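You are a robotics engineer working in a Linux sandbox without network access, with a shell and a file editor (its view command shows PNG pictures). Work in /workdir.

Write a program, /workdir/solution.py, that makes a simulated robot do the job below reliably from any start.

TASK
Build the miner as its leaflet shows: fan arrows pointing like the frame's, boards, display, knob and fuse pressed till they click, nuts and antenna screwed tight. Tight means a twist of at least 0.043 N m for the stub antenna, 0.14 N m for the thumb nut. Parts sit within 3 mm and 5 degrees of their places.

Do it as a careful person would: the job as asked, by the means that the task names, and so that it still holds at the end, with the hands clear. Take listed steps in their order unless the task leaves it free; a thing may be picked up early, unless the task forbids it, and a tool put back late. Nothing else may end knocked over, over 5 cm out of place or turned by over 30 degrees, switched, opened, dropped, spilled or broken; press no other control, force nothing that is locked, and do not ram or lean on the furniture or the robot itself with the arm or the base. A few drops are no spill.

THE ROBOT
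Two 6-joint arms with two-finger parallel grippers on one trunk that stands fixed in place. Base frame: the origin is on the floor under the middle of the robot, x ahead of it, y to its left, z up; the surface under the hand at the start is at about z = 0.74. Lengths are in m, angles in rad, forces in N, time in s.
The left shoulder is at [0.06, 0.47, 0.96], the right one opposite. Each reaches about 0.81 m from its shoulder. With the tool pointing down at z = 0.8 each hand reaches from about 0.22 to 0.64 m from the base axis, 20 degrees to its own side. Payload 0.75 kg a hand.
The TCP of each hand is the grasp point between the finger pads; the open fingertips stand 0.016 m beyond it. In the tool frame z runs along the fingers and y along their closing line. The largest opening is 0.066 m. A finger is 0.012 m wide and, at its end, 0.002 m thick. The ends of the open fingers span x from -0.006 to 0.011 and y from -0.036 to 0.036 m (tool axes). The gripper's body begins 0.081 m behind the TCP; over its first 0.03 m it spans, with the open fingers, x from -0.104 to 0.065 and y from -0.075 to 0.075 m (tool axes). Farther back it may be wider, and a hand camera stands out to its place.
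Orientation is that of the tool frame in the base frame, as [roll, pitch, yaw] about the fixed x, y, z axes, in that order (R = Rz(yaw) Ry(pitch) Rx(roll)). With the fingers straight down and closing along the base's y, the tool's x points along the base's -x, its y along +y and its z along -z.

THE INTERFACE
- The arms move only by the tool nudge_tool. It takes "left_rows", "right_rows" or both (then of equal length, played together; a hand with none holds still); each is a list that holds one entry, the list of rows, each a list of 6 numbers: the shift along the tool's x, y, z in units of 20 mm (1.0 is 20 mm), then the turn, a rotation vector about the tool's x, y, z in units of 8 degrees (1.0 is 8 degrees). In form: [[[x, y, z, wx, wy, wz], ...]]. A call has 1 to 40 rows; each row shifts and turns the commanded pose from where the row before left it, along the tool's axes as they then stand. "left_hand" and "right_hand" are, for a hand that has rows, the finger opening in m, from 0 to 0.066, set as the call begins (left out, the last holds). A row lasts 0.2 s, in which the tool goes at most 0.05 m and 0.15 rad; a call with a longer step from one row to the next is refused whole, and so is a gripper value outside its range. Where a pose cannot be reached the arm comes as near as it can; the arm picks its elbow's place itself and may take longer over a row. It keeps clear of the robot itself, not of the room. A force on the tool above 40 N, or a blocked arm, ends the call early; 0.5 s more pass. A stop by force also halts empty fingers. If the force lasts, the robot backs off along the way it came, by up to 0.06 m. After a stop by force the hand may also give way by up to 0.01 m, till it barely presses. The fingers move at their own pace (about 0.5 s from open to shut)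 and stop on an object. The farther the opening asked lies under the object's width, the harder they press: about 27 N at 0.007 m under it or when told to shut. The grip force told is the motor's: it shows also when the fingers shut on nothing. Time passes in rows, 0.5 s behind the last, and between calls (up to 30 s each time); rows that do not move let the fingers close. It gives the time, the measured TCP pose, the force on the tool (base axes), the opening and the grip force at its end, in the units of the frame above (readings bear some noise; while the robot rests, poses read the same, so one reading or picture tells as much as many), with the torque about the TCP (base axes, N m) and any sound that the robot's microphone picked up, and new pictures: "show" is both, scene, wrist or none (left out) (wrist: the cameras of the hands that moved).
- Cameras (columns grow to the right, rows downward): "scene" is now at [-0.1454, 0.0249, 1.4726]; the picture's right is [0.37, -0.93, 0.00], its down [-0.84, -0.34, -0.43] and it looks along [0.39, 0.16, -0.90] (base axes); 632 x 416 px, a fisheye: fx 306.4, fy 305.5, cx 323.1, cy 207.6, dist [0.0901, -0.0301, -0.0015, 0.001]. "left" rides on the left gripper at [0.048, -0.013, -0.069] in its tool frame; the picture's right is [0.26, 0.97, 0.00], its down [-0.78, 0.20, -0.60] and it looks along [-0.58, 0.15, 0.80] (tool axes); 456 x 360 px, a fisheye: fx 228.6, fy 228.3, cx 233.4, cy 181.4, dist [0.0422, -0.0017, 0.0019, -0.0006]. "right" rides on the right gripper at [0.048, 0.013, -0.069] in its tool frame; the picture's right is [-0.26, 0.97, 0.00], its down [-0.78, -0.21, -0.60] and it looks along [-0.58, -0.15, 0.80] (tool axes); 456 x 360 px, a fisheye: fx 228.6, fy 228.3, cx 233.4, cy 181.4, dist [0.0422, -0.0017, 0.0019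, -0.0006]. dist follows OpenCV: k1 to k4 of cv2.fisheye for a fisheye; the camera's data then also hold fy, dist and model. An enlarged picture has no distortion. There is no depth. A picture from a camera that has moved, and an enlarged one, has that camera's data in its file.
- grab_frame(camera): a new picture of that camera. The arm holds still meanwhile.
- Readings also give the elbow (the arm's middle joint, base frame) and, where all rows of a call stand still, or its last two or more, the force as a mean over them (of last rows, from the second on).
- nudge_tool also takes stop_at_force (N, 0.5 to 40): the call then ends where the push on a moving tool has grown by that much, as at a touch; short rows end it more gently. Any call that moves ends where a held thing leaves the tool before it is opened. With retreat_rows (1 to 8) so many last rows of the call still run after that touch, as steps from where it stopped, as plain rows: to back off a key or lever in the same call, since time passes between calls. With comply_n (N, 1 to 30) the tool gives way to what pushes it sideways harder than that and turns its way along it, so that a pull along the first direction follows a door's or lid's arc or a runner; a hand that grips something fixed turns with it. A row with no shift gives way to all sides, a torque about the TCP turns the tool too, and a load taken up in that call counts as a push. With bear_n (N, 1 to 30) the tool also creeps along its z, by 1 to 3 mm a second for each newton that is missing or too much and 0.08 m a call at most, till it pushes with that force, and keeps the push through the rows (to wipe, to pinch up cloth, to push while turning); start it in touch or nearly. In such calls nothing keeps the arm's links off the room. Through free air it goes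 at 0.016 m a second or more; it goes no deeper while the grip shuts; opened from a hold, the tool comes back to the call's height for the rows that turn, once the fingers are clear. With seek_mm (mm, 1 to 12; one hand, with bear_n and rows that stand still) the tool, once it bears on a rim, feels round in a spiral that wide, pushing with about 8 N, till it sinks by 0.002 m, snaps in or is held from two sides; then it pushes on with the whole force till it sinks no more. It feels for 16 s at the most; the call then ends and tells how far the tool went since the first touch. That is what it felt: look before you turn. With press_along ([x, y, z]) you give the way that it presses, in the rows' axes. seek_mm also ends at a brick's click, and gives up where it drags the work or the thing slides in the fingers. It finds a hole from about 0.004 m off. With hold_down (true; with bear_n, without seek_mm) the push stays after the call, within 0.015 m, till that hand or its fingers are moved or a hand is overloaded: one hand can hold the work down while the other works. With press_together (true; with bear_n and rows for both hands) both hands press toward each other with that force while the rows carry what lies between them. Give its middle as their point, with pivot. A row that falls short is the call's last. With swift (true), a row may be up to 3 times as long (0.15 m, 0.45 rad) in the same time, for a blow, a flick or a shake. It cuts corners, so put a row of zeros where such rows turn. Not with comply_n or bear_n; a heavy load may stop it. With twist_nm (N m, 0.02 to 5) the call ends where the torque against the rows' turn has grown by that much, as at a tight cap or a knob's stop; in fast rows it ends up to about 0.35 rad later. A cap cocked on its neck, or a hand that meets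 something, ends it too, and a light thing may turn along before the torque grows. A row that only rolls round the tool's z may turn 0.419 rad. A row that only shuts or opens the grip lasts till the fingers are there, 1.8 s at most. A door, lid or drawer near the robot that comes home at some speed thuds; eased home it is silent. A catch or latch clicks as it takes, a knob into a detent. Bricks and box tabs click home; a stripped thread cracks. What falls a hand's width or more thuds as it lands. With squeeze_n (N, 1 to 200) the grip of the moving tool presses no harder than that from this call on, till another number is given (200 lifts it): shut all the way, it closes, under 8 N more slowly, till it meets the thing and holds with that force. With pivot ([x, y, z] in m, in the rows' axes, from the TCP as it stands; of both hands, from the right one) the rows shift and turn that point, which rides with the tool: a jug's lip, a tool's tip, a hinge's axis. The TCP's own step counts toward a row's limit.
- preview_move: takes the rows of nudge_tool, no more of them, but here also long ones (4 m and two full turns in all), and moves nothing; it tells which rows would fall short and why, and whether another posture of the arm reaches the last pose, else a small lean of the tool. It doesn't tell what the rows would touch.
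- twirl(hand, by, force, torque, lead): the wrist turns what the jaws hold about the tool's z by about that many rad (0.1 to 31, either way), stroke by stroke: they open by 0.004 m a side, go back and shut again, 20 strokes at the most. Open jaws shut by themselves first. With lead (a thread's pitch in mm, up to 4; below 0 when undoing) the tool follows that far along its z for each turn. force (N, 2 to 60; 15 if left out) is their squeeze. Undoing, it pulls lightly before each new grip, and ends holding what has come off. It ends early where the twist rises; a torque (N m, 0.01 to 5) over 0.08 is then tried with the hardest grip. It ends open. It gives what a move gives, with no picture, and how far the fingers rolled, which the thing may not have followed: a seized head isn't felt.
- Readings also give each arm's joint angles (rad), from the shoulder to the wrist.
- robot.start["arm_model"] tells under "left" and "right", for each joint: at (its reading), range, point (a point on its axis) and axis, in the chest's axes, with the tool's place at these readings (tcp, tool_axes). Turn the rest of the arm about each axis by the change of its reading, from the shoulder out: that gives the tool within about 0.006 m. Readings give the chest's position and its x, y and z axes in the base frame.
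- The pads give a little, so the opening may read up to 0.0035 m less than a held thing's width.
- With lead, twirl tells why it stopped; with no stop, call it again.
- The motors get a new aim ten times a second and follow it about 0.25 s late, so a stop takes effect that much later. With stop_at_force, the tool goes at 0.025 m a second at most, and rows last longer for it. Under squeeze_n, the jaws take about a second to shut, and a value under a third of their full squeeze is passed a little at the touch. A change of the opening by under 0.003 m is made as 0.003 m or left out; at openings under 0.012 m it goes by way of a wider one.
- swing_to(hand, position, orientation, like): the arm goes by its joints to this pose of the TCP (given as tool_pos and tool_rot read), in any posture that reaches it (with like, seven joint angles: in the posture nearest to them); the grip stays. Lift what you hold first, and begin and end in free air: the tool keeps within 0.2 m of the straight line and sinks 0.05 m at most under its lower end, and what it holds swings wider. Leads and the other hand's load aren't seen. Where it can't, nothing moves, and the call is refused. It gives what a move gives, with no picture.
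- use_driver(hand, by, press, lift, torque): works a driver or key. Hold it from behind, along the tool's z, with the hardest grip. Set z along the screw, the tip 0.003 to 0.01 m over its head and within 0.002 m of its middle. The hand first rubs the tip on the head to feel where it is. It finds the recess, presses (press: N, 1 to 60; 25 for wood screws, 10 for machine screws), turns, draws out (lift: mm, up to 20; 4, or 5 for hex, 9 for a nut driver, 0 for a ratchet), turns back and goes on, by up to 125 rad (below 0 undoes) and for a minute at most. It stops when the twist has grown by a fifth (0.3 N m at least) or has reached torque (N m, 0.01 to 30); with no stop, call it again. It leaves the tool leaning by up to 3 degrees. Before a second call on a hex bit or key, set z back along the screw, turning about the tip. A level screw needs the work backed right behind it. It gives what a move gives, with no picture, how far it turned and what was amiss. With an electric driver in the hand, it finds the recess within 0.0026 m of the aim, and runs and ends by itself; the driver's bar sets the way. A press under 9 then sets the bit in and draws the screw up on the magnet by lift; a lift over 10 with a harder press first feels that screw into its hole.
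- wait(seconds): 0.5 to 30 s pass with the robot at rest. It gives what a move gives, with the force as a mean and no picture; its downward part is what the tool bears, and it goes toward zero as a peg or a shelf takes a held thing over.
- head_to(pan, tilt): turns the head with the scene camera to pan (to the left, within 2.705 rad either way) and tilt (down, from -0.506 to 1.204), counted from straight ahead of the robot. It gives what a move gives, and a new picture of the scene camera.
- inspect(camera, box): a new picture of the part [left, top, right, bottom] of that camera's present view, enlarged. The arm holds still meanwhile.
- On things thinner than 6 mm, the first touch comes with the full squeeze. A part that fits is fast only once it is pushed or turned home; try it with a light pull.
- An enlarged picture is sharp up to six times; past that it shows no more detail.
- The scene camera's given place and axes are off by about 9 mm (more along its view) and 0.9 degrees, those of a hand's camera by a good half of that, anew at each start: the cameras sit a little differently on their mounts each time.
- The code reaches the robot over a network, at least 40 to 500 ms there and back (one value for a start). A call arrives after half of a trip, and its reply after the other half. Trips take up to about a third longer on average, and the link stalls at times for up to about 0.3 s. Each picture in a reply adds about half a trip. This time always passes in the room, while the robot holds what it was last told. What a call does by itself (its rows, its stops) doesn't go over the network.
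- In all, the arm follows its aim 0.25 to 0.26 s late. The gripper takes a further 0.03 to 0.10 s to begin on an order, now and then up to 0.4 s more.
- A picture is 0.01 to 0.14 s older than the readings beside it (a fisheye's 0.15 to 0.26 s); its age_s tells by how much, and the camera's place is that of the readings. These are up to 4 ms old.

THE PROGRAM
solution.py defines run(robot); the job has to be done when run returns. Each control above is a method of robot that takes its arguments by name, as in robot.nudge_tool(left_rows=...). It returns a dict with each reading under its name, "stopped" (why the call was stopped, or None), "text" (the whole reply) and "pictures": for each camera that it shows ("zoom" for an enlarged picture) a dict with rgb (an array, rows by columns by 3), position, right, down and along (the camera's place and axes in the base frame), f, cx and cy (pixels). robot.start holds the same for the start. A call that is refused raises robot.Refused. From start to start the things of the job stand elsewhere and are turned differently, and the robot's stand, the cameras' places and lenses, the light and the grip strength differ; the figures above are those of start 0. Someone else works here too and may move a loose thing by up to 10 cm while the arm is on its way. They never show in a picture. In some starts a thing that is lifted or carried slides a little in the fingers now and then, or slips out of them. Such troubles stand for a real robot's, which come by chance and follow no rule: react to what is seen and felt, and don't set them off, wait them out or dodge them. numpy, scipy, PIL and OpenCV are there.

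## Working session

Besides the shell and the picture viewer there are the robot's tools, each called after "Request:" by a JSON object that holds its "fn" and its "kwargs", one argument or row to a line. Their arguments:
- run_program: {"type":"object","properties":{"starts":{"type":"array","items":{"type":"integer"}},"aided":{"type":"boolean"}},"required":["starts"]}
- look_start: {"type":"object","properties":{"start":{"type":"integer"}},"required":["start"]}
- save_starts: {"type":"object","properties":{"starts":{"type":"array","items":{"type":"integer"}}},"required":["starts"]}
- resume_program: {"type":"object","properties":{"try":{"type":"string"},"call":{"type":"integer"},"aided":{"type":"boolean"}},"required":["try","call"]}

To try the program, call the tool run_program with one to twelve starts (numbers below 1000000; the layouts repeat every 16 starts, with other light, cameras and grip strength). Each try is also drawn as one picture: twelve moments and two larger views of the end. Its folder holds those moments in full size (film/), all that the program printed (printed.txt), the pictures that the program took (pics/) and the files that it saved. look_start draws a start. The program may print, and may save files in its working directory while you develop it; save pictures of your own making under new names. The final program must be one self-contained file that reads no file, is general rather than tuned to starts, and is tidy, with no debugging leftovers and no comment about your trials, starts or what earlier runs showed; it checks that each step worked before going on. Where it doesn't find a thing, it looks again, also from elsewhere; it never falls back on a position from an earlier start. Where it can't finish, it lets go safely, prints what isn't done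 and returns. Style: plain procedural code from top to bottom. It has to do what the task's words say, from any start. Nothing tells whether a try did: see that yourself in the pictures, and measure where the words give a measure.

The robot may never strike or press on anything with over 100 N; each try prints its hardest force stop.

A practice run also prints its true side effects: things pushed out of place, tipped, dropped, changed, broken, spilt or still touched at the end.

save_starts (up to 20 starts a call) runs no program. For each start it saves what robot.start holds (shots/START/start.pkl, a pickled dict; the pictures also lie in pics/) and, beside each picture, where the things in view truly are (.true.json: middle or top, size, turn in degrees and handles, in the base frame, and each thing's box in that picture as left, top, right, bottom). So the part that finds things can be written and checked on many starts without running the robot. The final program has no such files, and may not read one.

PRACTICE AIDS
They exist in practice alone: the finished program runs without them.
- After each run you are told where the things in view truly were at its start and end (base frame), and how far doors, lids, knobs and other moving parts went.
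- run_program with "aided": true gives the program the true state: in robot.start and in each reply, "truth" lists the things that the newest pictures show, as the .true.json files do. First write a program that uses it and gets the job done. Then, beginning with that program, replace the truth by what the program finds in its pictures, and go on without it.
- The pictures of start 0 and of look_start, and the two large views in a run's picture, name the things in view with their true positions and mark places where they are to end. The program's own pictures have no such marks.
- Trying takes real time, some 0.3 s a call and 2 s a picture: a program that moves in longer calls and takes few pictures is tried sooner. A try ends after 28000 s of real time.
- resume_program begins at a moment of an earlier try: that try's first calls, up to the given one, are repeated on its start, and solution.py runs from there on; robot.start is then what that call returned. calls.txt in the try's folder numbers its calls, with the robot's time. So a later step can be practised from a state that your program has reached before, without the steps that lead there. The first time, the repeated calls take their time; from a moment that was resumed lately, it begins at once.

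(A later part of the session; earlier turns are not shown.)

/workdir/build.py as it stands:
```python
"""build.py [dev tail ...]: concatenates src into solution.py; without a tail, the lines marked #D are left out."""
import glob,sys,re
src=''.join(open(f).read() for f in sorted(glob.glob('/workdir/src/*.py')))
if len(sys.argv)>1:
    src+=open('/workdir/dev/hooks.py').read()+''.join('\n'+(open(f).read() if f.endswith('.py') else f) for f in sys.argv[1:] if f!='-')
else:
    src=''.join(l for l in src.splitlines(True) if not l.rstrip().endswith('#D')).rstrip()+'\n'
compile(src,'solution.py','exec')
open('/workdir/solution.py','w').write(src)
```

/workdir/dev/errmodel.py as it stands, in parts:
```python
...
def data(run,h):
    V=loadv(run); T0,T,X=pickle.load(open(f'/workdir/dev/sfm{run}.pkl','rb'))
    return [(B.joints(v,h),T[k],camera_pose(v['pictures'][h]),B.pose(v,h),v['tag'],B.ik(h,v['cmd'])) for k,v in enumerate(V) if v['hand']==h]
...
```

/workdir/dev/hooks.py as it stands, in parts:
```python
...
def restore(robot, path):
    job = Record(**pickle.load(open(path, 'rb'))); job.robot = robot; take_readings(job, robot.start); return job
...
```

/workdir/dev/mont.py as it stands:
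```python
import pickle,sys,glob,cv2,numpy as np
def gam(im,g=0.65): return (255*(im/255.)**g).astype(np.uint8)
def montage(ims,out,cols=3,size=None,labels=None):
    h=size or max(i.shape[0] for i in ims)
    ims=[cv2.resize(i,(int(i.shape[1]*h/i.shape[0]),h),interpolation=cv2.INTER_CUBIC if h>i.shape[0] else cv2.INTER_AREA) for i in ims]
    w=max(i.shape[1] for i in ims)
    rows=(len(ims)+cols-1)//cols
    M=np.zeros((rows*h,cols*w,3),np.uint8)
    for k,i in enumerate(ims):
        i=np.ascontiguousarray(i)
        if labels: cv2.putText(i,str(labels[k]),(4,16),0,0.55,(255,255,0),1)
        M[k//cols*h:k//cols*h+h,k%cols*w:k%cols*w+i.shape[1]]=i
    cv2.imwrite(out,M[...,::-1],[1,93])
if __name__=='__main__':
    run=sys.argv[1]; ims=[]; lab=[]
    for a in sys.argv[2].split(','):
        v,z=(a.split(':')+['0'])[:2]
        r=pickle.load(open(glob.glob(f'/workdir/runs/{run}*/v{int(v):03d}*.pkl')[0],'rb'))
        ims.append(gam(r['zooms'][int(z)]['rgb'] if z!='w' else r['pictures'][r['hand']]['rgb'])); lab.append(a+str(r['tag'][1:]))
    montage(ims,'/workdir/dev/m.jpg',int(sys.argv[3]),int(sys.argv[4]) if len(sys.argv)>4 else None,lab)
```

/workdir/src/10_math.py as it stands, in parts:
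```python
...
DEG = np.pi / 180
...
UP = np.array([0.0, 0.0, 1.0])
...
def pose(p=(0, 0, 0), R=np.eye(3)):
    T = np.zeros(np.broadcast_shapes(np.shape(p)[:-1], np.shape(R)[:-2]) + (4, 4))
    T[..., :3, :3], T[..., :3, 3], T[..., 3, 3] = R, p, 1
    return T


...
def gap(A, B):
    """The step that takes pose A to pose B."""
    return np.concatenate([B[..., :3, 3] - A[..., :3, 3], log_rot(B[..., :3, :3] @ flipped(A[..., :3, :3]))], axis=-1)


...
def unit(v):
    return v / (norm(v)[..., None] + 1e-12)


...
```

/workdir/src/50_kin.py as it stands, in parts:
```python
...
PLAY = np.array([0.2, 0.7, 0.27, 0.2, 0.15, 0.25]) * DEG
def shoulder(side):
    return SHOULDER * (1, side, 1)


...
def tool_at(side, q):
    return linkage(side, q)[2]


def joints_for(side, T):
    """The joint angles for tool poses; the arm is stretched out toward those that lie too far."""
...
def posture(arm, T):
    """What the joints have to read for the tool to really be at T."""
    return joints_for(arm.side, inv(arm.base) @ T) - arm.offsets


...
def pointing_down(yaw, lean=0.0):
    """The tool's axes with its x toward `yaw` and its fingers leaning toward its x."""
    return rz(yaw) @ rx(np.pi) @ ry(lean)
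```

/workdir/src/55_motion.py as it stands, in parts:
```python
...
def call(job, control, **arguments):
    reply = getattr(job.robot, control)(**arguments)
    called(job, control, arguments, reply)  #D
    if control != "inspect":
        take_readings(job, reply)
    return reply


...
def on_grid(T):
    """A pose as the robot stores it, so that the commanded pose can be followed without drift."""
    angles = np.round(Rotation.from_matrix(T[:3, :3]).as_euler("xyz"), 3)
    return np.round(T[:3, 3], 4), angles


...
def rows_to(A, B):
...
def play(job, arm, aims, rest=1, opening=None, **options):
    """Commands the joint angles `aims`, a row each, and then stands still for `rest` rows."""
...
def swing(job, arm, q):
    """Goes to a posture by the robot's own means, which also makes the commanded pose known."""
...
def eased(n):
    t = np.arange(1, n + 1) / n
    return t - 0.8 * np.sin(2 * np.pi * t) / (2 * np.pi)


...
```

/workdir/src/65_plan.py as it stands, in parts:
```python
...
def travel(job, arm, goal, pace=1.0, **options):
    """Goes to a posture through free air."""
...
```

```bash
cd /workdir && cut -c7- runs/028*/log.txt | head -72
```

```text
 left True 2 [-0.3 -0.0 -1.1]
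     0.4 [-0.1  5.4  0.2 -0.4  1.7 -0.1] [-0.9  0.2 -0.1] -4.4
     0.4 [-0.4  2.7  0.7  0.4 -5.0 -0.7] [ 1.8  0.2 -0.4] -2.5
     -0.9 [-0.9 -4.3  0.6  1.6  4.1 -2.5] [-2.3  0.1 -0.3] 3.2
     0.8 [-0.1  5.5  0.2 -1.5  0.2  0.2] [-0.2  0.7 -0.1] -4.4
     -0.8 [ 0.2 -4.3 -0.0  0.2  0.7  0.3] [-0.3 -0.2  0.0] 3.4
 left True 6 [-0.2  0.3 -3.1]
     0.4 [ 0.3  7.9 -1.0  0.1  5.9 -2.2] [-2.1 -0.3  0.5] -6.3
     0.4 [-0.2  3.5  2.0 -0.9 -2.8 -0.1] [ 0.0  0.6 -1.0] -4.0
     -0.9 [ 0.2 -3.9 -2.0 -1.4  2.4  0.6] [ 0.1  0.4  1.0] 4.4
     0.8 [-0.0  6.9  0.8  0.1 -0.5 -0.0] [-0.2 -0.0 -0.4] -6.4
     -0.8 [-0.2 -1.2 -1.1  0.5  0.7 -0.3] [ 0.3 -0.1  0.6] 1.6
 left True 1 [ 0.4  0.5 -1.9]
     0.4 [-1.8  2.7  5.3  2.0 -2.7 -0.2] [-1.3  0.8 -2.8] -5.4
     0.4 [-0.0  2.4  3.7 -1.7 -5.2  2.0] [ 0.6  0.8 -2.0] -4.3
     -0.9 [-0.2 -0.2 -0.6  0.2  7.6  0.8] [-3.2  0.1  0.4] 0.6
     0.8 [ 0.1  1.3  7.9  0.5 -7.5  0.3] [-0.4 -0.3 -4.1] -5.4
     -0.8 [-0.2 -0.2 -4.9 -0.0  5.2  0.1] [ 0.0  0.2  2.6] 2.8
 left True 2 [-0.3  0.4 -2.9]
     0.4 [-0.6 -0.1  1.9 -0.3 -4.9  1.5] [ 1.0  0.6 -0.9] -0.8
     0.4 [-0.0  4.5  0.6 -0.6  1.2  1.4] [-1.0  0.3 -0.3] -3.9
     -0.9 [-0.1 -6.1  0.3  0.9  2.6 -1.4] [-1.4 -0.3 -0.2] 4.7
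     0.8 [ 0.3  6.6 -0.5 -0.5 -2.1  1.5] [ 1.3 -0.0  0.3] -5.0
     -0.8 [-0.2 -5.2  0.2 -0.8  3.1 -0.9] [-1.6  0.5 -0.1] 4.1
 left True 6 [-0.3 -0.5 -3.5]
     0.4 [-0.4  4.7  0.3  1.5 -0.8 -0.4] [ 0.2 -0.3 -0.1] -4.2
     0.4 [-0.3  4.9 -0.6 -0.5 -1.2 -0.1] [ 0.9  0.5  0.3] -3.8
     -0.9 [-0.1 -6.5  1.0  0.6  1.2 -0.2] [-1.2 -0.2 -0.5] 5.0
     0.8 [-0.3  7.2 -0.1 -0.9  1.8  0.1] [-0.8  0.6  0.0] -6.1
     -0.8 [-0.1 -6.0  0.3 -0.7 -3.0  1.8] [ 1.2  0.4 -0.1] 4.9
 left True 5 [ 0.0 -0.0 -3.5]
     0.4 [ 0.3  2.9 -0.1  0.6  2.0  0.2] [-0.9 -0.6  0.0] -2.8
     0.4 [ 0.3  3.5  2.0  0.3 -3.5 -0.0] [ 0.5 -0.4 -1.1] -4.4
     -0.9 [ 0.4 -2.4 -0.5  0.7  3.8 -0.7] [-1.5 -0.7  0.3] 2.6
     0.8 [-0.0  4.5 -0.2 -0.9 -1.9  1.0] [ 1.0  0.4  0.1] -4.2
     -0.8 [ 0.2 -1.0  0.4 -0.2  3.1 -0.9] [-1.6 -0.1 -0.2] 0.8
 left True 0 [-0.3 -0.3 -2.6]
     0.4 [ 0.1  5.9  1.8 -0.4  2.4  0.2] [-2.1  0.1 -0.9] -6.3
     0.4 [-0.2  4.5 -0.0  0.5 -1.7  0.1] [ 0.8  0.0 -0.0] -4.1
     -0.9 [ 0.2 -1.8  1.2 -0.4  1.8 -0.2] [-1.5  0.0 -0.6] 1.0
     0.8 [ 0.2  6.3 -1.8 -0.8 -3.6  0.2] [ 2.7  0.2  0.9] -4.8
     -0.8 [-0.4  0.1 -0.9  0.4  5.3 -0.3] [-1.9  0.2  0.5] 0.5
 left True 3 [-0.4  0.2 -2.9]
     0.4 [-0.5  0.5  0.2  0.2 -1.6  0.5] [ 0.6  0.3 -0.1] -0.5
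     0.4 [-1.0  5.4  1.8  1.5  0.4 -0.7] [-1.4  0.1 -0.9] -4.8
     -0.9 [ 0.3 -5.0 -0.6 -1.8  2.5  0.1] [-0.7  0.5  0.3] 4.0
     0.8 [-0.4  6.3  0.8  0.2 -2.1 -0.7] [ 0.4  0.3 -0.4] -5.0
     -0.8 [-0.5 -6.7 -0.9 -0.3  0.5 -0.3] [ 0.3  0.5  0.4] 5.3
 right True 5 [ 0.4  0.5 -3.4]
     0.4 [-2.0  2.4 -1.0  2.1  2.8 -1.6] [-0.6 -0.8  0.5] -1.5
     0.4 [-0.5  3.4 -0.1 -0.1 -0.8 -0.5] [ 0.4 -0.4  0.0] -2.9
     -0.9 [ 0.4 -8.2  0.7 -1.3 -2.1 -0.2] [ 0.5 -0.2 -0.4] 6.5
     0.8 [ 0.0  6.5  1.1 -0.3  1.4 -0.0] [-1.3 -0.1 -0.6] -6.0
     -0.8 [-0.3 -4.6  0.0 -0.4 -1.6 -0.1] [ 0.7 -0.4 -0.0] 3.8
 right True 4 [ 0.0  0.1 -4.2]
     0.4 [ 0.1 -0.1  0.7 -1.3 -5.1  0.5] [ 1.8 -0.4 -0.3] -0.2
     0.4 [-0.4  3.5 -0.1  1.3  1.1 -0.8] [-0.4  0.2  0.1] -2.8
     -0.9 [ 0.2 -6.3  1.3 -1.3  2.1  0.6] [-1.8 -0.4 -0.7] 4.5
     0.8 [-0.4  3.3 -0.7  1.3 -1.3 -0.8] [ 1.1  0.3  0.4] -2.3
     -0.8 [ 0.1 -4.2  1.1 -1.7  3.1  0.2] [-2.1 -0.7 -0.5] 2.9
 right True 5 [ 0.4 -0.2 -3.9]
     0.4 [ 1.1  0.3  2.0 -0.4 -4.5  0.0] [ 0.8  0.8 -1.0] -1.2
     0.4 [ 0.1  6.0 -1.0  0.4  4.2  0.1] [-1.3  0.3  0.5] -4.5
     -0.9 [ 0.3 -2.0  0.1 -0.9  3.8  0.7] [-1.8 -0.1 -0.0] 1.6
     0.8 [-0.2  4.5  1.1  1.1 -6.4  2.2] [ 2.2  0.3 -0.6] -4.3
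     -0.8 [ 0.5 -1.5 -0.9 -0.9  4.3  1.4] [-1.4 -0.0  0.5] 1.7
 right True 4 [-0.1  0.1 -4.1]
     0.4 [ 0.7  1.8  0.5 -0.9 -1.6  0.8] [ 0.4  0.3 -0.3] -2.0
     0.4 [-0.3  4.3  0.4  2.4  1.8  0.3] [-1.0  0.8 -0.2] -4.3
     -0.9 [ 0.3 -3.8  1.0 -0.8 -2.1  0.5] [ 0.4 -0.0 -0.5] 3.0
     0.8 [ 0.1  5.9  0.2 -0.0  3.6  0.0] [-1.8  0.0 -0.1] -5.6
     -0.8 [ 0.0 -0.0 -2.7 -0.0  0.2  0.0] [ 1.4  0.0  1.4] 1.4
```

```bash
cd /workdir && cat > dev/t_steer.py <<'EOF'
def run(robot):
    job=restore(robot,'/workdir/runs/020_start0/cp_cal.pkl'); rng=np.random.default_rng(1); out=[]
    arm=job.arms[0]; arm.play=np.array([-PLAY,PLAY])
    def meas(tag):
        q=arm.q.copy(); R=[call(job,'wait',seconds=3.0) for _ in range(3)]
        out.append(dict(tag=tag,q0=q,q=arm.q.copy(),aim=arm.aim.copy(),F=np.array([r['left_mean force'] for r in R]),f=np.array([r['left_contact_force'] for r in R]),M=np.array([r['left_torque'] for r in R])))
    for k,p in enumerate([(.30,.08,.89),(.36,0.0,.89)]):
        T=pose(p,pointing_down(2.0,0)); travel(job,arm,posture(arm,T),pace=1.5); meas('start')
        for mode in ('plain','wiggle'):
            for j,step in [(1,.5),(1,.5),(1,.5),(1,-.5),(1,-.5),(1,-.5),(1,0),(1,0),(4,.2),(4,.2),(4,.2),(4,-.2),(4,-.2),(4,-.2)]:
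                d=np.zeros(6); d[j]=step*DEG; aims=list(arm.aim+eased(2)[:,None]*d)
                if mode=='wiggle': aims+=[aims[-1]+np.eye(6)[5]*a*DEG for a in (2,-2,2,-2,2,-2,0)]
                play(job,arm,aims,rest=1); meas((k,mode,j,step))
    pickle.dump(out,open('data.pkl','wb'))
EOF
python3 build.py "LAYOUT=0" dev/t_steer.py; cat > dev/an3.py <<'EOF'
from lib import *
np.set_printoptions(precision=2,floatmode='fixed',sign=' ')
D=pickle.load(open(glob.glob(f'/workdir/runs/{sys.argv[1]}*/data.pkl')[0],'rb'))
K=np.array([43,265,227,10,37,10.])
for d in D:
    q=d['q']; h=tool_at(1,q+np.vstack([np.zeros(6),1e-5*np.eye(6)])); J=gap(h[:1],h[1:]).T/1e-5
    tau=-J.T@np.r_[d['F'].mean(0),d['M'].mean(0)]; cmd=q+tau/K
    if d['tag']=='start': d0=d; c0=cmd; print('start',q,d['F'].std(0),d['M'].std(0))
    print(d['tag'][1:],((d['aim']-d0['aim'])/DEG)[[1,4]],'q',((q-d0['q'])/DEG)[[0,1,2,3,4]],'cmd',((cmd-c0)/DEG)[[0,1,2,3,4]],'creep',(np.abs(q-d['q0']).max()/DEG).round(2))
EOF
```

```text
(no output)
```

Request:
{"fn": "resume_program", "kwargs": {
  "try": "020_start0",
  "call": 54
}}

```text
start 0: the program ran to its end; ended at 946 s after 232 calls; force stops 0; side effects: none; picture: runs/029_start0/film.png
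truly, at the start (base frame, m): miner frame middle [0.415, 0.1, 0.786], turned -90.0 degrees; case fan middle [0.554, 0.406, 0.77], turned -65.0 degrees; case fan middle [0.279, 0.442, 0.77], turned -6.0 degrees; fan guard middle [0.402, 0.287, 0.78], turned -96.0 degrees; fan guard middle [0.43, 0.285, 0.78], turned -96.0 degrees; copper bus bar middle [0.508, -0.003, 0.744], turned 111.0 degrees; copper bus bar middle [0.516, 0.052, 0.744], turned -116.0 degrees; side panel middle [0.457, 0.282, 0.784], turned -96.0 degrees; side panel middle [0.485, 0.279, 0.784], turned -96.0 degrees; top deck middle [0.47, -0.131, 0.766], turned -95.0 degrees; hash board middle [0.213, 0.251, 0.78], turned -103.0 degrees; hash board middle [0.248, 0.243, 0.78], turned -103.0 degrees; hash board middle [0.283, 0.235, 0.78], turned -103.0 degrees; thumb nut middle [0.458, -0.375, 0.746], turned -81.0 degrees; thumb nut middle [0.565, -0.134, 0.746], turned 134.0 degrees; control board middle [0.36, -0.132, 0.748], turned 22.0 degrees
truly, at the end (base frame, m): miner frame middle [0.415, 0.1, 0.786], turned -90.0 degrees; case fan middle [0.554, 0.406, 0.77], turned -65.0 degrees; case fan middle [0.279, 0.442, 0.77], turned -6.0 degrees; fan guard middle [0.402, 0.287, 0.78], turned -96.0 degrees; fan guard middle [0.43, 0.285, 0.78], turned -96.0 degrees; copper bus bar middle [0.508, -0.003, 0.744], turned 111.0 degrees; copper bus bar middle [0.516, 0.052, 0.744], turned -116.0 degrees; side panel middle [0.457, 0.282, 0.784], turned -96.0 degrees; side panel middle [0.485, 0.279, 0.784], turned -96.0 degrees; top deck middle [0.47, -0.131, 0.766], turned -95.0 degrees; hash board middle [0.213, 0.251, 0.78], turned -103.0 degrees; hash board middle [0.248, 0.243, 0.78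], turned -103.0 degrees; hash board middle [0.283, 0.235, 0.78], turned -103.0 degrees; control board middle [0.36, -0.132, 0.748], turned 22.0 degrees; speed knob middle [0.334, 0.067, 0.747], turned 121.0 degrees; fuse middle [0.254, -0.146, 0.743], turned 98.0 degrees
```

```bash
cd /workdir/dev && python3 an3.py 029
```

```text
start [ 0.99  0.43  1.55  0.05  1.19 -0.15] [ 0.27  0.34  0.02] [ 0.01  0.00  0.00]
tart [ 0.00  0.00] q [ 0.00  0.00  0.00  0.00  0.00] cmd [ 0.00  0.00  0.00  0.00  0.00] creep 0.54
('plain', 1, 0.5) [ 0.50  0.00] q [ 0.02  0.31  0.10  0.17 -0.27] cmd [-0.08  0.38  0.28 -0.29  0.31] creep 0.1
('plain', 1, 0.5) [ 1.00  0.00] q [ 0.06  0.81  0.05  0.06 -0.33] cmd [ 0.04  0.91  0.27 -0.29  0.30] creep 0.13
('plain', 1, 0.5) [ 1.50  0.00] q [ 0.02  1.33  0.12  0.18 -0.39] cmd [-0.09  1.38  0.25 -0.33 -0.04] creep 0.15
('plain', 1, -0.5) [ 1.00  0.00] q [ 0.07  1.29  0.01 -0.04 -0.10] cmd [ 0.12  1.32  0.21 -0.33  0.68] creep 0.13
('plain', 1, -0.5) [ 0.50  0.00] q [ 0.01  1.16  0.06  0.14 -0.39] cmd [-0.02  1.17  0.36 -0.27  0.80] creep 0.18
('plain', 1, -0.5) [ 0.00  0.00] q [ 0.05  0.99 -0.12 -0.05 -0.06] cmd [ 0.02  0.96  0.11 -0.40  0.99] creep 0.25
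('plain', 1, 0) [ 0.00  0.00] q [ 0.08  0.76 -0.06 -0.07 -0.19] cmd [ 0.09  0.76  0.21 -0.39  0.94] creep 0.11
('plain', 1, 0) [ 0.00  0.00] q [ 0.06  0.66 -0.11 -0.05 -0.15] cmd [ 0.07  0.67  0.15 -0.52  0.88] creep 0.09
('plain', 4, 0.2) [ 0.00  0.20] q [ 0.05  0.55  0.03 -0.05 -0.18] cmd [ 0.16  0.60  0.38 -0.42  1.13] creep 0.18
('plain', 4, 0.2) [ 0.00  0.40] q [ 0.00  0.46 -0.11 -0.00  0.47] cmd [-0.08  0.46  0.01 -0.38  1.02] creep 0.15
('plain', 4, 0.2) [ 0.00  0.60] q [ 0.01  0.43 -0.08 -0.00  0.47] cmd [ 0.00  0.45  0.14 -0.18  1.36] creep 0.03
('plain', 4, -0.2) [ 0.00  0.40] q [ 0.02  0.42 -0.10 -0.00  0.49] cmd [ 0.03  0.46  0.13 -0.44  1.32] creep 0.03
('plain', 4, -0.2) [ 0.00  0.20] q [ 0.05  0.44 -0.23 -0.08  0.31] cmd [-0.05  0.47 -0.04 -0.47  1.01] creep 0.11
('plain', 4, -0.2) [ 0.00  0.00] q [ 0.05  0.41 -0.15 -0.03 -0.03] cmd [ 0.01  0.46  0.14 -0.54  1.03] creep 0.09
('wiggle', 1, 0.5) [ 0.50  0.00] q [ 0.07  0.49  0.10  0.01 -0.58] cmd [ 0.04  0.58  0.37 -0.14  0.25] creep 0.17
('wiggle', 1, 0.5) [ 1.00  0.00] q [ 0.04  0.90  0.07  0.02 -0.31] cmd [ 0.01  0.95  0.21 -0.28  0.13] creep 0.14
('wiggle', 1, 0.5) [ 1.50  0.00] q [ 0.01  1.57 -0.10  0.25 -0.20] cmd [-0.12  1.62  0.02  0.04  0.07] creep 0.15
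('wiggle', 1, -0.5) [ 1.00  0.00] q [ 0.04  1.42  0.13  0.03 -0.48] cmd [ 0.01  1.47  0.45 -0.22  0.71] creep 0.16
('wiggle', 1, -0.5) [ 0.50  0.00] q [ 0.06  1.29 -0.04  0.03 -0.18] cmd [ 0.00  1.28  0.19 -0.40  0.86] creep 0.28
('wiggle', 1, -0.5) [ 0.00  0.00] q [ 0.08  0.83 -0.11 -0.04 -0.07] cmd [ 0.09  0.82  0.14 -0.17  1.08] creep 0.2
('wiggle', 1, 0) [ 0.00  0.00] q [ 0.01  0.69 -0.10  0.22 -0.01] cmd [-0.02  0.69  0.16 -0.10  1.08] creep 0.13
('wiggle', 1, 0) [ 0.00  0.00] q [ 0.01  0.51 -0.05  0.24  0.00] cmd [ 0.02  0.53  0.22 -0.08  1.08] creep 0.1
('wiggle', 4, 0.2) [ 0.00  0.20] q [ 0.08  0.43 -0.08 -0.09  0.27] cmd [ 0.14  0.44  0.13 -0.27  1.17] creep 0.12
('wiggle', 4, 0.2) [ 0.00  0.40] q [ 0.04  0.35  0.16  0.12 -0.08] cmd [-0.04  0.43  0.52 -0.32  1.21] creep 0.57
('wiggle', 4, 0.2) [ 0.00  0.60] q [ 0.03  0.36 -0.07  0.05  0.54] cmd [ 0.01  0.37  0.09 -0.21  1.23] creep 0.32
('wiggle', 4, -0.2) [ 0.00  0.40] q [ 0.07  0.39 -0.14 -0.10  0.37] cmd [-0.01  0.42  0.06 -0.46  1.09] creep 0.14
('wiggle', 4, -0.2) [ 0.00  0.20] q [ 0.03  0.32 -0.02  0.15 -0.05] cmd [-0.05  0.36  0.20 -0.14  0.79] creep 0.36
('wiggle', 4, -0.2) [ 0.00  0.00] q [ 0.03  0.36 -0.13  0.08  0.03] cmd [ 0.00  0.39  0.07 -0.09  0.83] creep 0.12
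start [ 0.97  0.79  0.90  0.05  1.47 -0.16] [ 0.33  0.60  0.03] [ 0.01  0.01  0.01]
tart [ 0.00  0.00] q [ 0.00  0.00  0.00  0.00  0.00] cmd [ 0.00  0.00  0.00  0.00  0.00] creep 0.55
('plain', 1, 0.5) [ 0.50  0.00] q [-0.07  0.46 -0.16  0.07 -0.09] cmd [-0.03  0.55  0.00  0.25  0.56] creep 0.2
('plain', 1, 0.5) [ 1.00  0.00] q [-0.15  1.24 -0.34  0.26  0.27] cmd [-0.01  1.30 -0.21  0.57  0.84] creep 0.09
('plain', 1, 0.5) [ 1.50  0.00] q [-0.19  1.63 -0.30  0.23  0.02] cmd [-0.06  1.79  0.03  0.50  1.32] creep 0.24
('plain', 1, -0.5) [ 1.00  0.00] q [-0.22  1.46  0.03  0.29 -0.13] cmd [-0.03  1.60  0.40  0.40  1.59] creep 0.35
('plain', 1, -0.5) [ 0.50  0.00] q [-0.21  1.23  0.11  0.17 -0.29] cmd [ 0.03  1.36  0.54  0.45  1.79] creep 0.33
('plain', 1, -0.5) [ 0.00  0.00] q [-0.20  1.09 -0.00  0.07 -0.17] cmd [ 0.04  1.18  0.43  0.37  2.14] creep 0.22
('plain', 1, 0) [ 0.00  0.00] q [-0.19  0.88  0.06  0.10 -0.19] cmd [ 0.02  0.97  0.45  0.21  1.86] creep 0.21
('plain', 1, 0) [ 0.00  0.00] q [-0.16  0.73  0.07  0.00 -0.19] cmd [ 0.06  0.84  0.43  0.27  1.64] creep 0.16
('plain', 4, 0.2) [ 0.00  0.20] q [-0.16  0.71 -0.07 -0.02  0.09] cmd [-0.01  0.79  0.25  0.22  1.76] creep 0.14
('plain', 4, 0.2) [ 0.00  0.40] q [-0.18  0.66 -0.06 -0.02  0.13] cmd [ 0.09  0.80  0.36  0.39  2.17] creep 0.06
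('plain', 4, 0.2) [ 0.00  0.60] q [-0.20  0.60 -0.18  0.33  0.66] cmd [-0.00  0.63 -0.01  0.64  1.62] creep 0.4
('plain', 4, -0.2) [ 0.00  0.40] q [-0.22  0.67 -0.50  0.28  0.84] cmd [-0.09  0.70 -0.36  0.60  1.61] creep 0.26
('plain', 4, -0.2) [ 0.00  0.20] q [-0.22  0.61 -0.54  0.32  0.73] cmd [-0.11  0.63 -0.44  0.65  1.23] creep 0.21
('plain', 4, -0.2) [ 0.00  0.00] q [-0.22  0.70 -0.66 -0.03  0.40] cmd [ 0.01  0.83 -0.35  0.27  1.80] creep 0.15
('wiggle', 1, 0.5) [ 0.50  0.00] q [-0.24  1.10 -0.68  0.29  0.49] cmd [-0.07  1.17 -0.51  0.70  1.33] creep 0.34
('wiggle', 1, 0.5) [ 1.00  0.00] q [-0.20  1.63 -0.79  0.09  0.56] cmd [ 0.01  1.71 -0.59  0.64  1.54] creep 0.26
('wiggle', 1, 0.5) [ 1.50  0.00] q [-0.19  1.67  0.01  0.16 -0.32] cmd [ 0.05  1.79  0.31  0.52  1.04] creep 0.14
('wiggle', 1, -0.5) [ 1.00  0.00] q [-0.18  1.71 -0.79  0.12  0.65] cmd [-0.00  1.73 -0.70  0.46  1.12] creep 0.32
('wiggle', 1, -0.5) [ 0.50  0.00] q [-0.19  1.55 -0.32  0.14  0.25] cmd [ 0.04  1.58 -0.05  0.69  1.81] creep 0.23
('wiggle', 1, -0.5) [ 0.00  0.00] q [-0.24  1.14 -0.22  0.25 -0.08] cmd [-0.08  1.25  0.25  0.56  2.41] creep 0.24
('wiggle', 1, 0) [ 0.00  0.00] q [-0.28  0.94 -0.34  0.27  0.09] cmd [-0.10  0.98 -0.06  0.63  1.63] creep 0.18
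('wiggle', 1, 0) [ 0.00  0.00] q [-0.27  0.89 -0.47  0.20  0.36] cmd [-0.08  0.92 -0.29  0.65  1.39] creep 0.27
('wiggle', 4, 0.2) [ 0.00  0.20] q [-0.25  0.83 -0.54  0.08  0.47] cmd [ 0.03  0.89 -0.33  0.49  1.53] creep 0.12
('wiggle', 4, 0.2) [ 0.00  0.40] q [-0.23  0.83 -0.40  0.07  0.44] cmd [-0.05  0.93 -0.07  0.37  2.07] creep 0.11
('wiggle', 4, 0.2) [ 0.00  0.60] q [-0.27  0.79 -0.50  0.43  0.82] cmd [-0.11  0.85 -0.27  0.82  2.00] creep 0.1
('wiggle', 4, -0.2) [ 0.00  0.40] q [-0.25  0.70 -0.46  0.18  0.66] cmd [-0.03  0.76 -0.22  0.52  1.87] creep 0.09
('wiggle', 4, -0.2) [ 0.00  0.20] q [-0.24  0.61 -0.29  0.26  0.08] cmd [-0.01  0.74  0.09  0.61  1.89] creep 0.25
('wiggle', 4, -0.2) [ 0.00  0.00] q [-0.24  0.71 -0.52  0.25  0.31] cmd [-0.01  0.82 -0.24  0.56  1.61] creep 0.19
```

```bash
cd /workdir && cat > dev/t_steer.py <<'EOF'
def run(robot):
    job=restore(robot,'/workdir/runs/020_start0/cp_cal.pkl'); out=[]
    arm=job.arms[0]; arm.play=np.array([-PLAY,PLAY])
    T=pose((.36,0.0,.89),pointing_down(2.0,0)); q=posture(arm,T); travel(job,arm,q,pace=1.5); swing(job,arm,q)
    p,a=on_grid(tool_at(1,arm.aim)); x=np.r_[p,a]
    mk=lambda x: pose(x[:3],Rotation.from_euler('xyz',x[3:]).as_matrix())
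    for _ in range(2): call(job,'wait',seconds=20)
    for j,d in ((5,.001),(4,.001),(1,.0001),(2,.0001)):
        for s in [1]*30+[-1]*16:
            y=x.copy(); y[j]+=s*d
            r=call(job,'nudge_tool',left_rows=[[w.tolist() for w in rows_to(mk(x),mk(y))]+[[0]*6]*2]); x=y
            out.append((j,x.copy(),np.r_[r['left_tool_pos'],r['left_tool_rot']],np.delete(r['left_joint angles'],2)))
    pickle.dump(out,open('data.pkl','wb'))
EOF
python3 build.py "LAYOUT=0" dev/t_steer.py; cat > dev/an3.py <<'EOF'
from lib import *
np.set_printoptions(precision=0,floatmode='fixed',linewidth=250)
D=pickle.load(open(glob.glob(f'/workdir/runs/{sys.argv[1]}*/data.pkl')[0],'rb'))
f=lambda v:' '.join(f'{int(round(a)):3d}' for a in v)
for j in (5,4,1,2):
    X=np.array([d[1] for d in D if d[0]==j]); Y=np.array([d[2] for d in D if d[0]==j]); Q=np.array([d[3] for d in D if d[0]==j])
    u=1e3 if j>2 else 1e4
    print('var',j,X[0].tolist()); print('cmd',f((X[:,j]-X[0,j])*u)); print('got',f((Y[:,j]-Y[0,j])*u))
    for k in ([5] if j==5 else (0,1,2,3,4)): print(f'q{k} ',f((Q[:,k]-Q[0,k])*1e3))
EOF
```

```text
(no output)
```

Request:
{"fn": "resume_program", "kwargs": {
  "try": "020_start0",
  "call": 54
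}}

```text
start 0: the program ran to its end; ended at 468 s after 188 calls; force stops 0; side effects: none; picture: runs/030_start0/film.png
truly, at the start (base frame, m): miner frame middle [0.415, 0.1, 0.786], turned -90.0 degrees; case fan middle [0.554, 0.406, 0.77], turned -65.0 degrees; case fan middle [0.279, 0.442, 0.77], turned -6.0 degrees; fan guard middle [0.402, 0.287, 0.78], turned -96.0 degrees; fan guard middle [0.43, 0.285, 0.78], turned -96.0 degrees; copper bus bar middle [0.508, -0.003, 0.744], turned 111.0 degrees; copper bus bar middle [0.516, 0.052, 0.744], turned -116.0 degrees; side panel middle [0.457, 0.282, 0.784], turned -96.0 degrees; side panel middle [0.485, 0.279, 0.784], turned -96.0 degrees; top deck middle [0.47, -0.131, 0.766], turned -95.0 degrees; hash board middle [0.213, 0.251, 0.78], turned -103.0 degrees; hash board middle [0.248, 0.243, 0.78], turned -103.0 degrees; hash board middle [0.283, 0.235, 0.78], turned -103.0 degrees; thumb nut middle [0.458, -0.375, 0.746], turned -81.0 degrees; thumb nut middle [0.565, -0.134, 0.746], turned 134.0 degrees; control board middle [0.36, -0.132, 0.748], turned 22.0 degrees
truly, at the end (base frame, m): miner frame middle [0.415, 0.1, 0.786], turned -90.0 degrees; case fan middle [0.554, 0.406, 0.77], turned -65.0 degrees; case fan middle [0.279, 0.442, 0.77], turned -6.0 degrees; fan guard middle [0.402, 0.287, 0.78], turned -96.0 degrees; fan guard middle [0.43, 0.285, 0.78], turned -96.0 degrees; copper bus bar middle [0.508, -0.003, 0.744], turned 111.0 degrees; copper bus bar middle [0.516, 0.052, 0.744], turned -116.0 degrees; side panel middle [0.457, 0.282, 0.784], turned -96.0 degrees; side panel middle [0.485, 0.279, 0.784], turned -96.0 degrees; top deck middle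 [0.47, -0.131, 0.766], turned -95.0 degrees; hash board middle [0.213, 0.251, 0.78], turned -103.0 degrees; hash board middle [0.248, 0.243, 0.78], turned -103.0 degrees; hash board middle [0.283, 0.235, 0.78], turned -103.0 degrees; control board middle [0.36, -0.132, 0.748], turned 22.0 degrees; speed knob middle [0.334, 0.067, 0.747], turned 121.0 degrees; fuse middle [0.254, -0.146, 0.743], turned 98.0 degrees
```

```bash
cd /workdir/dev && python3 an3.py 030
```

```text
var 5 [0.3618, 0.0076, 0.9067, -3.093, 0.017, 2.004]
cmd   0   1   2   3   4   5   6   7   8   9  10  11  12  13  14  15  16  17  18  19  20  21  22  23  24  25  26  27  28  29  28  27  26  25  24  23  22  21  20  19  18  17  16  15  14  13
got   0   0   0   0   0   0   0   0   0   3   3   3   5   5   5   5   5  13  13  13  16  16  16  16  16  16  16  16  16  21  21  21  21  23  23  23  23  23  23  23  23  23  18  18  18  18
q5    0   0   0   0   0   0   0   0   0   4   4   4   4   4   4   4   4  11  11  12  16  16  16  16  16  16  16  16  16  19  21  21  21  21  21  21  21  21  21  21  21  21  18  18  18  18
var 4 [0.3618, 0.0076, 0.9067, -3.093, 0.018000000000000002, 2.0169999999999986]
cmd   0   1   2   3   4   5   6   7   8   9  10  11  12  13  14  15  16  17  18  19  20  21  22  23  24  25  26  27  28  29  28  27  26  25  24  23  22  21  20  19  18  17  16  15  14  13
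got   0   0   0   0   0   0   0   0   0   0   0   0  -2  -2   7   5   5   5   5   3   3   3  11   9   9   9   9   9   9  19  19  19   7   9   9   9  11  11  11  13   5   7   7   7   9   9
q0    0   0   0   0   0   0   0   0   0   0   0   0   0   0   0   0   0   0   0   0   0   0   0   0   0   0   0   0   0   0   0   0   0   0   0   0   0   0  -2   0   0   0   0   0   0   0
q1    0   0   0   0   0   0   0   0   0   0  -2  -2  -2  -2  -2  -2  -4  -4  -4  -4  -5  -5  -5  -7  -7  -7  -9  -9  -9 -12 -14 -14 -14 -14 -16 -16 -16 -16 -16 -16 -16 -16 -16 -16 -18 -18
q2    0   0   0   0   0   0   0   0   1  12  12  12  12  12  14  22  24  24  24  24  24  24  34  34  34  34  34  34  34  43  47  47  45  45  43  43  43  43  43  43  38  38  36  36  34  34
q3    0   0   0   0   0   0   0   0   0   3   3   3   3   3   2   2   2   2   2   2   2   2   3   5   5   5   5   5   5   7   7   7   7   7   7   5   5   5   5   5   5   5   5   5   5   5
q4    0   0   0   0   0   0   0   0   0 -13 -13 -11  -9  -9 -20 -27 -27 -27 -27 -25 -25 -25 -41 -37 -37 -37 -37 -37 -37 -49 -53 -53 -39 -39 -39 -39 -39 -39 -39 -39 -28 -28 -28 -28 -28 -28
var 1 [0.3618, 0.0077, 0.9067, -3.093, 0.031000000000000014, 2.0169999999999986]
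cmd   0   1   2   3   4   5   6   7   8   9  10  11  12  13  14  15  16  17  18  19  20  21  22  23  24  25  26  27  28  29  28  27  26  25  24  23  22  21  20  19  18  17  16  15  14  13
got   0  -1  -2  -2  -3  -4  -4  -5  -5  -5  -5  -5  -4  -4  -3   0   0   0   2   3   5   8   8   9   9   9  12  13  13  13  13  13  14  14  13  14  14  14  14  13  12  17  16  15  15  14
q0    0   0   0   0  -2  -2  -2  -2  -2  -2  -2  -2  -2  -2  -2  -2  -2  -2  -2  -2  -2  -2  -2  -2  -2  -2  -2  -2  -2  -2  -2  -2  -2  -2  -2  -2  -2  -2  -2  -2  -2  -2  -2  -2  -2  -2
q1    0   0   0   0   0   0   0   0   0   0   0   0   0   0   0   0   0   0  -1  -1  -1  -1  -1  -1  -1  -1  -3  -3  -3  -3  -3  -5  -5  -5  -5  -5  -5  -5  -5  -5  -5  -5  -5  -5  -5  -7
q2    0  -1  -1  -1  -1  -3  -3  -3  -3  -3  -3  -3  -3   0   2   2   2   6   6   6   7   7   7   7   7   7   9  11  11  11  11  11  11  13  13  13  13  13  13  11  11  11  11   9   9   9
q3    0   0   0   0   0   0   0   0   0   0   0   0   0   0   0   0   0   0   0   0   0   0   0   0   0   0   0   0   0   0   0   0   0   0   0   0   0   0   0   0   0   0   0   0   0   0
q4    0   0   0   0   0   0   0   0   0   0   0   0   0  -5  -5  -3  -3  -7  -7  -7  -5  -5  -5  -5  -7  -7  -7  -7  -7  -7  -7  -7  -7  -7  -8  -8  -8  -8  -7  -7  -7  -3  -3  -3  -3  -3
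var 2 [0.3618, 0.008999999999999994, 0.9067999999999999, -3.093, 0.031000000000000014, 2.0169999999999986]
cmd   0   1   2   3   4   5   6   7   8   9  10  11  12  13  14  15  16  17  18  19  20  21  22  23  24  25  26  27  28  29  28  27  26  25  24  23  22  21  20  19  18  17  16  15  14  13
got   0   2   3   4   5   6   7   8   9  10  13  14  15  16  18  19  21  22  22  22  21  21  21  21  21  21  21  22  23  24  25  26  27  28  28  28  28  28  28  27  27  27  28  29  29  30
q0    0   0   0   0   0   0   0   0   0   0   0   0   0   0   0   0   0   0   0   0   0   0   0   0   0   0   0   0   0   0   0   0   0   0   0   0   0   0   0   0   0   0   0   0   0   0
q1    0   0   0   0   0   0   0   0   0   0   0   0   0   2   2   2   2   2   2   0   0   0   0   0   0   0   0   0   0   0   0   0   0   0   0   0   0   0   0   0   0   0   0   0   0   0
q2    0  -2  -2  -2  -2  -2  -3  -3  -3  -3  -3  -5  -5  -5  -7  -7  -7  -7  -7  -7  -7  -7  -7  -7  -7  -5  -5  -7  -7  -7  -7  -9  -9  -9  -9  -9  -9  -9  -9  -7  -7  -7  -7  -9  -9  -9
q3    0   0   0   0   0   0   0   0   0   0   0   0   0   0   0   0   0   0   0   0   0   0   0   0   0   0   0   0   0   0   0   0   0   0   0   0   0   0   0   0   0   0   0   0   0   0
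q4    0   0   0   0   0   0   0   0   2   2   2   2   2   5   5   5   5   5   3   3   3   3   3   3   3   3   3   5   5   5   5   7   7   7   7   7   7   5   5   5   5   5   5   5   5   5
```

```bash
cd /workdir && cat > dev/t_steer.py <<'EOF'
def run(robot):
    job=restore(robot,'/workdir/runs/020_start0/cp_cal.pkl'); out=[]
    arm=job.arms[0]; arm.play=np.array([-PLAY,PLAY])
    T=pose((.30,0.05,.89),pointing_down(2.0,0)); q=posture(arm,T); travel(job,arm,q,pace=1.5); swing(job,arm,q)
    p,a=on_grid(tool_at(1,arm.aim)); x=np.r_[p,a]
    mk=lambda x: pose(x[:3],Rotation.from_euler('xyz',x[3:]).as_matrix())
    call(job,'nudge_tool',left_rows=[[[0]*6]*40]);call(job,'nudge_tool',left_rows=[[[0]*6]*40])
    for j,d,seq in ((4,.001,[1]*26+[-1]*20),(1,.0002,[1]*26+[-1]*20),(2,0,[0]*20)):
        for n,s in enumerate(seq):
            y=x.copy(); y[j]+=s*d
            if j==2 and n%5>1: r=call(job,'wait',seconds=2.0)
            else: r=call(job,'nudge_tool',left_rows=[[w.tolist() for w in rows_to(mk(x),mk(y))]+[[0]*6]*10])
            x=y
            out.append((j,x.copy(),np.r_[r['left_tool_pos'],r['left_tool_rot']],np.delete(r['left_joint angles'],2),np.array(r['left_mean force']),np.array(r['left_torque'])))
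    pickle.dump(out,open('data.pkl','wb'))
EOF
python3 build.py "LAYOUT=0" dev/t_steer.py; cat > dev/an3.py <<'EOF'
from lib import *
D=pickle.load(open(glob.glob(f'/workdir/runs/{sys.argv[1]}*/data.pkl')[0],'rb'))
f=lambda v:' '.join(f'{int(round(a)):3d}' for a in v)
mk=lambda x: pose(x[:3],Rotation.from_euler('xyz',x[3:]).as_matrix())
for j in (4,1,2):
    X,Y,Q,F,M=[np.array([d[i] for d in D if d[0]==j]) for i in range(1,6)]
    C=np.array([joints_for(1,mk(x)) for x in X]); u=unit((Y[0,:3]-shoulder(1))*(1,1,0))
    print('var',j)
    for k in (1,2,4): print(f'c{k} ',f((C[:,k]-C[0,k])*1e3)); print(f'q{k} ',f((Q[:,k]-Q[0,k])*1e3))
    print('Fr ',f(F@u*10)); print('Fz ',f(F[:,2]*10)); print('M  ',f(M@np.cross(UP,u)*100)); print('r  ',f((Y[:,:3]-Y[0,:3])@u*1e4))
EOF
```

```text
(no output)
```

Request:
{"fn": "resume_program", "kwargs": {
  "try": "020_start0",
  "call": 54
}}

```text
start 0: the program ran to its end; ended at 519 s after 116 calls; force stops 0; side effects: none; picture: runs/031_start0/film.png
truly, at the start (base frame, m): miner frame middle [0.415, 0.1, 0.786], turned -90.0 degrees; case fan middle [0.554, 0.406, 0.77], turned -65.0 degrees; case fan middle [0.279, 0.442, 0.77], turned -6.0 degrees; fan guard middle [0.402, 0.287, 0.78], turned -96.0 degrees; fan guard middle [0.43, 0.285, 0.78], turned -96.0 degrees; copper bus bar middle [0.508, -0.003, 0.744], turned 111.0 degrees; copper bus bar middle [0.516, 0.052, 0.744], turned -116.0 degrees; side panel middle [0.457, 0.282, 0.784], turned -96.0 degrees; side panel middle [0.485, 0.279, 0.784], turned -96.0 degrees; top deck middle [0.47, -0.131, 0.766], turned -95.0 degrees; hash board middle [0.213, 0.251, 0.78], turned -103.0 degrees; hash board middle [0.248, 0.243, 0.78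], turned -103.0 degrees; hash board middle [0.283, 0.235, 0.78], turned -103.0 degrees; thumb nut middle [0.458, -0.375, 0.746], turned -81.0 degrees; thumb nut middle [0.565, -0.134, 0.746], turned 134.0 degrees; control board middle [0.36, -0.132, 0.748], turned 22.0 degrees
truly, at the end (base frame, m): miner frame middle [0.415, 0.1, 0.786], turned -90.0 degrees; case fan middle [0.554, 0.406, 0.77], turned -65.0 degrees; case fan middle [0.279, 0.442, 0.77], turned -6.0 degrees; fan guard middle [0.402, 0.287, 0.78], turned -96.0 degrees; fan guard middle [0.43, 0.285, 0.78], turned -96.0 degrees; copper bus bar middle [0.508, -0.003, 0.744], turned 111.0 degrees; copper bus bar middle [0.516, 0.052, 0.744], turned -116.0 degrees; side panel middle [0.457, 0.282, 0.784], turned -96.0 degrees; side panel middle [0.485, 0.279, 0.784], turned -96.0 degrees; top deck middle [0.47, -0.131, 0.766], turned -95.0 degrees; hash board middle [0.213, 0.251, 0.78], turned -103.0 degrees; hash board middle [0.248, 0.243, 0.78], turned -103.0 degrees; hash board middle [0.283, 0.235, 0.78], turned -103.0 degrees; control board middle [0.36, -0.132, 0.748], turned 22.0 degrees; speed knob middle [0.334, 0.067, 0.747], turned 121.0 degrees; fuse middle [0.254, -0.146, 0.743], turned 98.0 degrees
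```

```bash
cd /workdir/dev && python3 an3.py 031
```

```text
var 4
c1    0  -1  -1  -2  -3  -3  -4  -5  -5  -6  -7  -7  -8  -8  -9 -10 -10 -11 -12 -12 -13 -14 -14 -15 -16 -16 -16 -15 -14 -14 -13 -12 -12 -11 -10 -10  -9  -8  -8  -7  -7  -6  -5  -5  -4  -3
q1    0   0   0   0  -2  -2  -2  -2  -2  -2  -4  -4  -4  -4  -6  -6  -6  -7  -7  -7  -9  -9  -9  -9 -11 -11 -11 -13 -13 -13 -14 -14 -14 -14 -14 -14 -14 -14 -14 -14 -14 -13 -13 -13 -13 -13
c2    0   1   2   3   4   6   7   8   9  10  11  12  13  14  15  16  18  19  20  21  22  23  24  25  26  27  26  25  24  23  22  21  20  19  18  16  15  14  13  12  11  10   9   8   7   6
q2    0   0   0   1   1   1   1   3   3   3   3   3   3  12  14  14  15  15  15  17  17  15  15  22  24  26  26  26  28  29  29  24  24  22  22  22  22  24  22  21  19  17  17  17  15  14
c4    0  -1  -3  -4  -6  -7  -9 -10 -12 -13 -14 -16 -17 -19 -20 -22 -23 -24 -26 -27 -29 -30 -32 -33 -35 -36 -35 -33 -32 -30 -29 -27 -26 -24 -23 -22 -20 -19 -17 -16 -14 -13 -12 -10  -9  -7
q4    0   0  -6  -6  -6  -6  -6  -6  -7  -7  -7  -9  -9 -25 -25 -25 -25 -25 -25 -27 -27 -25 -27 -39 -39 -39 -40 -40 -40 -42 -42 -28 -28 -28 -30 -30 -30 -30 -20 -20 -20 -20 -20 -20 -20 -13
Fr   -4  -4  18  17  11   7   9   7  12  11  11   5   6  36  24  21  18  14  23  21  -1  -4   1  32  27  24  22  19  20  26  22 -15 -13 -10   8   8   5   5 -30 -24 -18 -12 -15 -15 -10 -24
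Fz   -4  -3   1  -1  -3   0   0  -2  -1  -1   1   0   2  -1  -4  -4  -4  -3  -2   0  -4  -4  -1  -2   1  -2  -4  -3  -1  -1   0  -1  -3  -2   1   0   0  -1  -3  -4  -2   0   0   1   0  -2
M    -3   1   1   1  -2  -1  -1   0   3   5   2   4   0   1   5   1   5   2   4   5  -1   1   2   0   2   2   5   0   8   7   2   4  -3   1   3   2   2   1  -7  -1  -1   1  -8  -5  -4   1
r     0   1   9   7   6   5   4   4   6   5   5   8   7  12   9   8   7   6   5   3   5   6   6  12   9   6   6   5   6   3   1 -11  -7  -6  -3  -3  -3  -3 -18 -13 -11  -9  -7  -5  -4 -12
var 1
c1    0  -1  -1  -2  -2  -3  -3  -4  -4  -5  -6  -6  -7  -7  -8  -8  -9 -10 -10 -11 -11 -12 -12 -13 -13 -14 -13 -13 -12 -12 -11 -11 -10 -10  -9  -8  -8  -7  -7  -6  -6  -5  -4  -4  -3  -3
q1    0   0   2   2   2   2   2   2   2   2   2   0   0   0   0   0   0   0  -1  -1  -1  -1  -1  -3  -3  -3  -3  -5  -5  -5  -5  -5  -5  -5  -5  -5  -5  -5  -5  -5  -5  -3  -3  -3  -3  -3
c2    0   1   2   3   4   5   6   7   7   8   9  10  11  12  13  14  15  16  17  18  19  20  20  21  22  23  22  21  20  20  19  18  17  16  15  14  13  12  11  10   9   8   7   7   6   5
q2    0  -2  -2  -4  -2  -2  -2   0   0   1   1   1   1   3   5   5   7   7   8   8  10  10  12  12  12  14  14  14  14  15  15  14  14  14  14  12  12  12  10  10   8   8   7   5   5   5
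c4    0   0  -1  -1  -1  -2  -2  -3  -3  -3  -4  -4  -4  -5  -5  -5  -6  -6  -7  -7  -7  -8  -8  -8  -9  -9  -9  -8  -8  -8  -7  -7  -7  -6  -6  -5  -5  -5  -4  -4  -4  -3  -3  -3  -2  -2
q4    0   2   2   2   0   0   0   0   0   0   0   0   0  -3  -3  -3  -3  -3  -3  -3  -5  -5  -5  -5  -5  -5  -5  -5  -5  -5  -5  -5  -5  -5  -5  -3  -3  -3  -3  -3  -3  -1  -1  -1  -1  -1
Fr  -14 -16 -15 -14   5   3  17  12  10   9   6   6   5  25  19  20  17  16  11  18  17  15  18  17  16  13   9  11   9   9   6  -5  -2   1   0 -23 -11  -7  -7 -16 -18 -21 -17 -16 -11 -17
Fz   -1  -1  -1  -1   3   3   3   4   3   0   0   0   2   6   0   1   2   2   2   2   3   1   0  -1   0  -2  -3  -2  -2  -1   0  -2  -3   1  -1  -2   0   0   0  -3  -2  -1  -2   0  -1   2
M    -2   0  -2   1   3  -1   5   3   0   2   4   3   1   3  -2   7  -2  -1   0   2   4   3   2   0   0   3  -1   4   0  -3  -2   0   1  -2  -1  -5   6   3   1  -2   1  -5  -1  -4  -1  -3
r     0   1   4   6   7   5   3   1  -1  -2  -3  -4  -7  -5  -8 -10 -12 -15 -15 -17 -18 -22 -24 -26 -28 -29 -30 -31 -31 -32 -33 -32 -30 -30 -30 -30 -27 -26 -23 -20 -18 -15 -12 -10  -9  -8
var 2
c1    0   0   0   0   0   0   0   0   0   0   0   0   0   0   0   0   0   0   0   0
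q1    0   2   2   2   2   2   2   2   3   3   3   3   3   3   3   3   3   3   3   3
c2    0   0   0   0   0   0   0   0   0   0   0   0   0   0   0   0   0   0   0   0
q2    0   0   0  -2  -2  -2  -2  -2  -2  -2  -2  -2  -2  -2  -2  -2  -2  -2  -2  -2
c4    0   0   0   0   0   0   0   0   0   0   0   0   0   0   0   0   0   0   0   0
q4    0   0   0   0   0   0   0   0   0   0   0   0   0   0   0   0   0   0   0   0
Fr  -15 -11 -11  -9  -8  -8  -5  -7  -6  -5  -3  -4  -1  -4  -2  -4  -2  -2  -2  -2
Fz    0   2   2   1   1   0   0   1   0   1   3   2   1   1   0   0   0   2   2   0
M    -1  -1  -2   1  -3  -1   2   1   1   0  -2   4  -5  -2   2  -1  -1   0  -3   0
r     0   1   1   3   3   3   3   3   3   4   4   3   4   4   4   4   4   4   4   5
```

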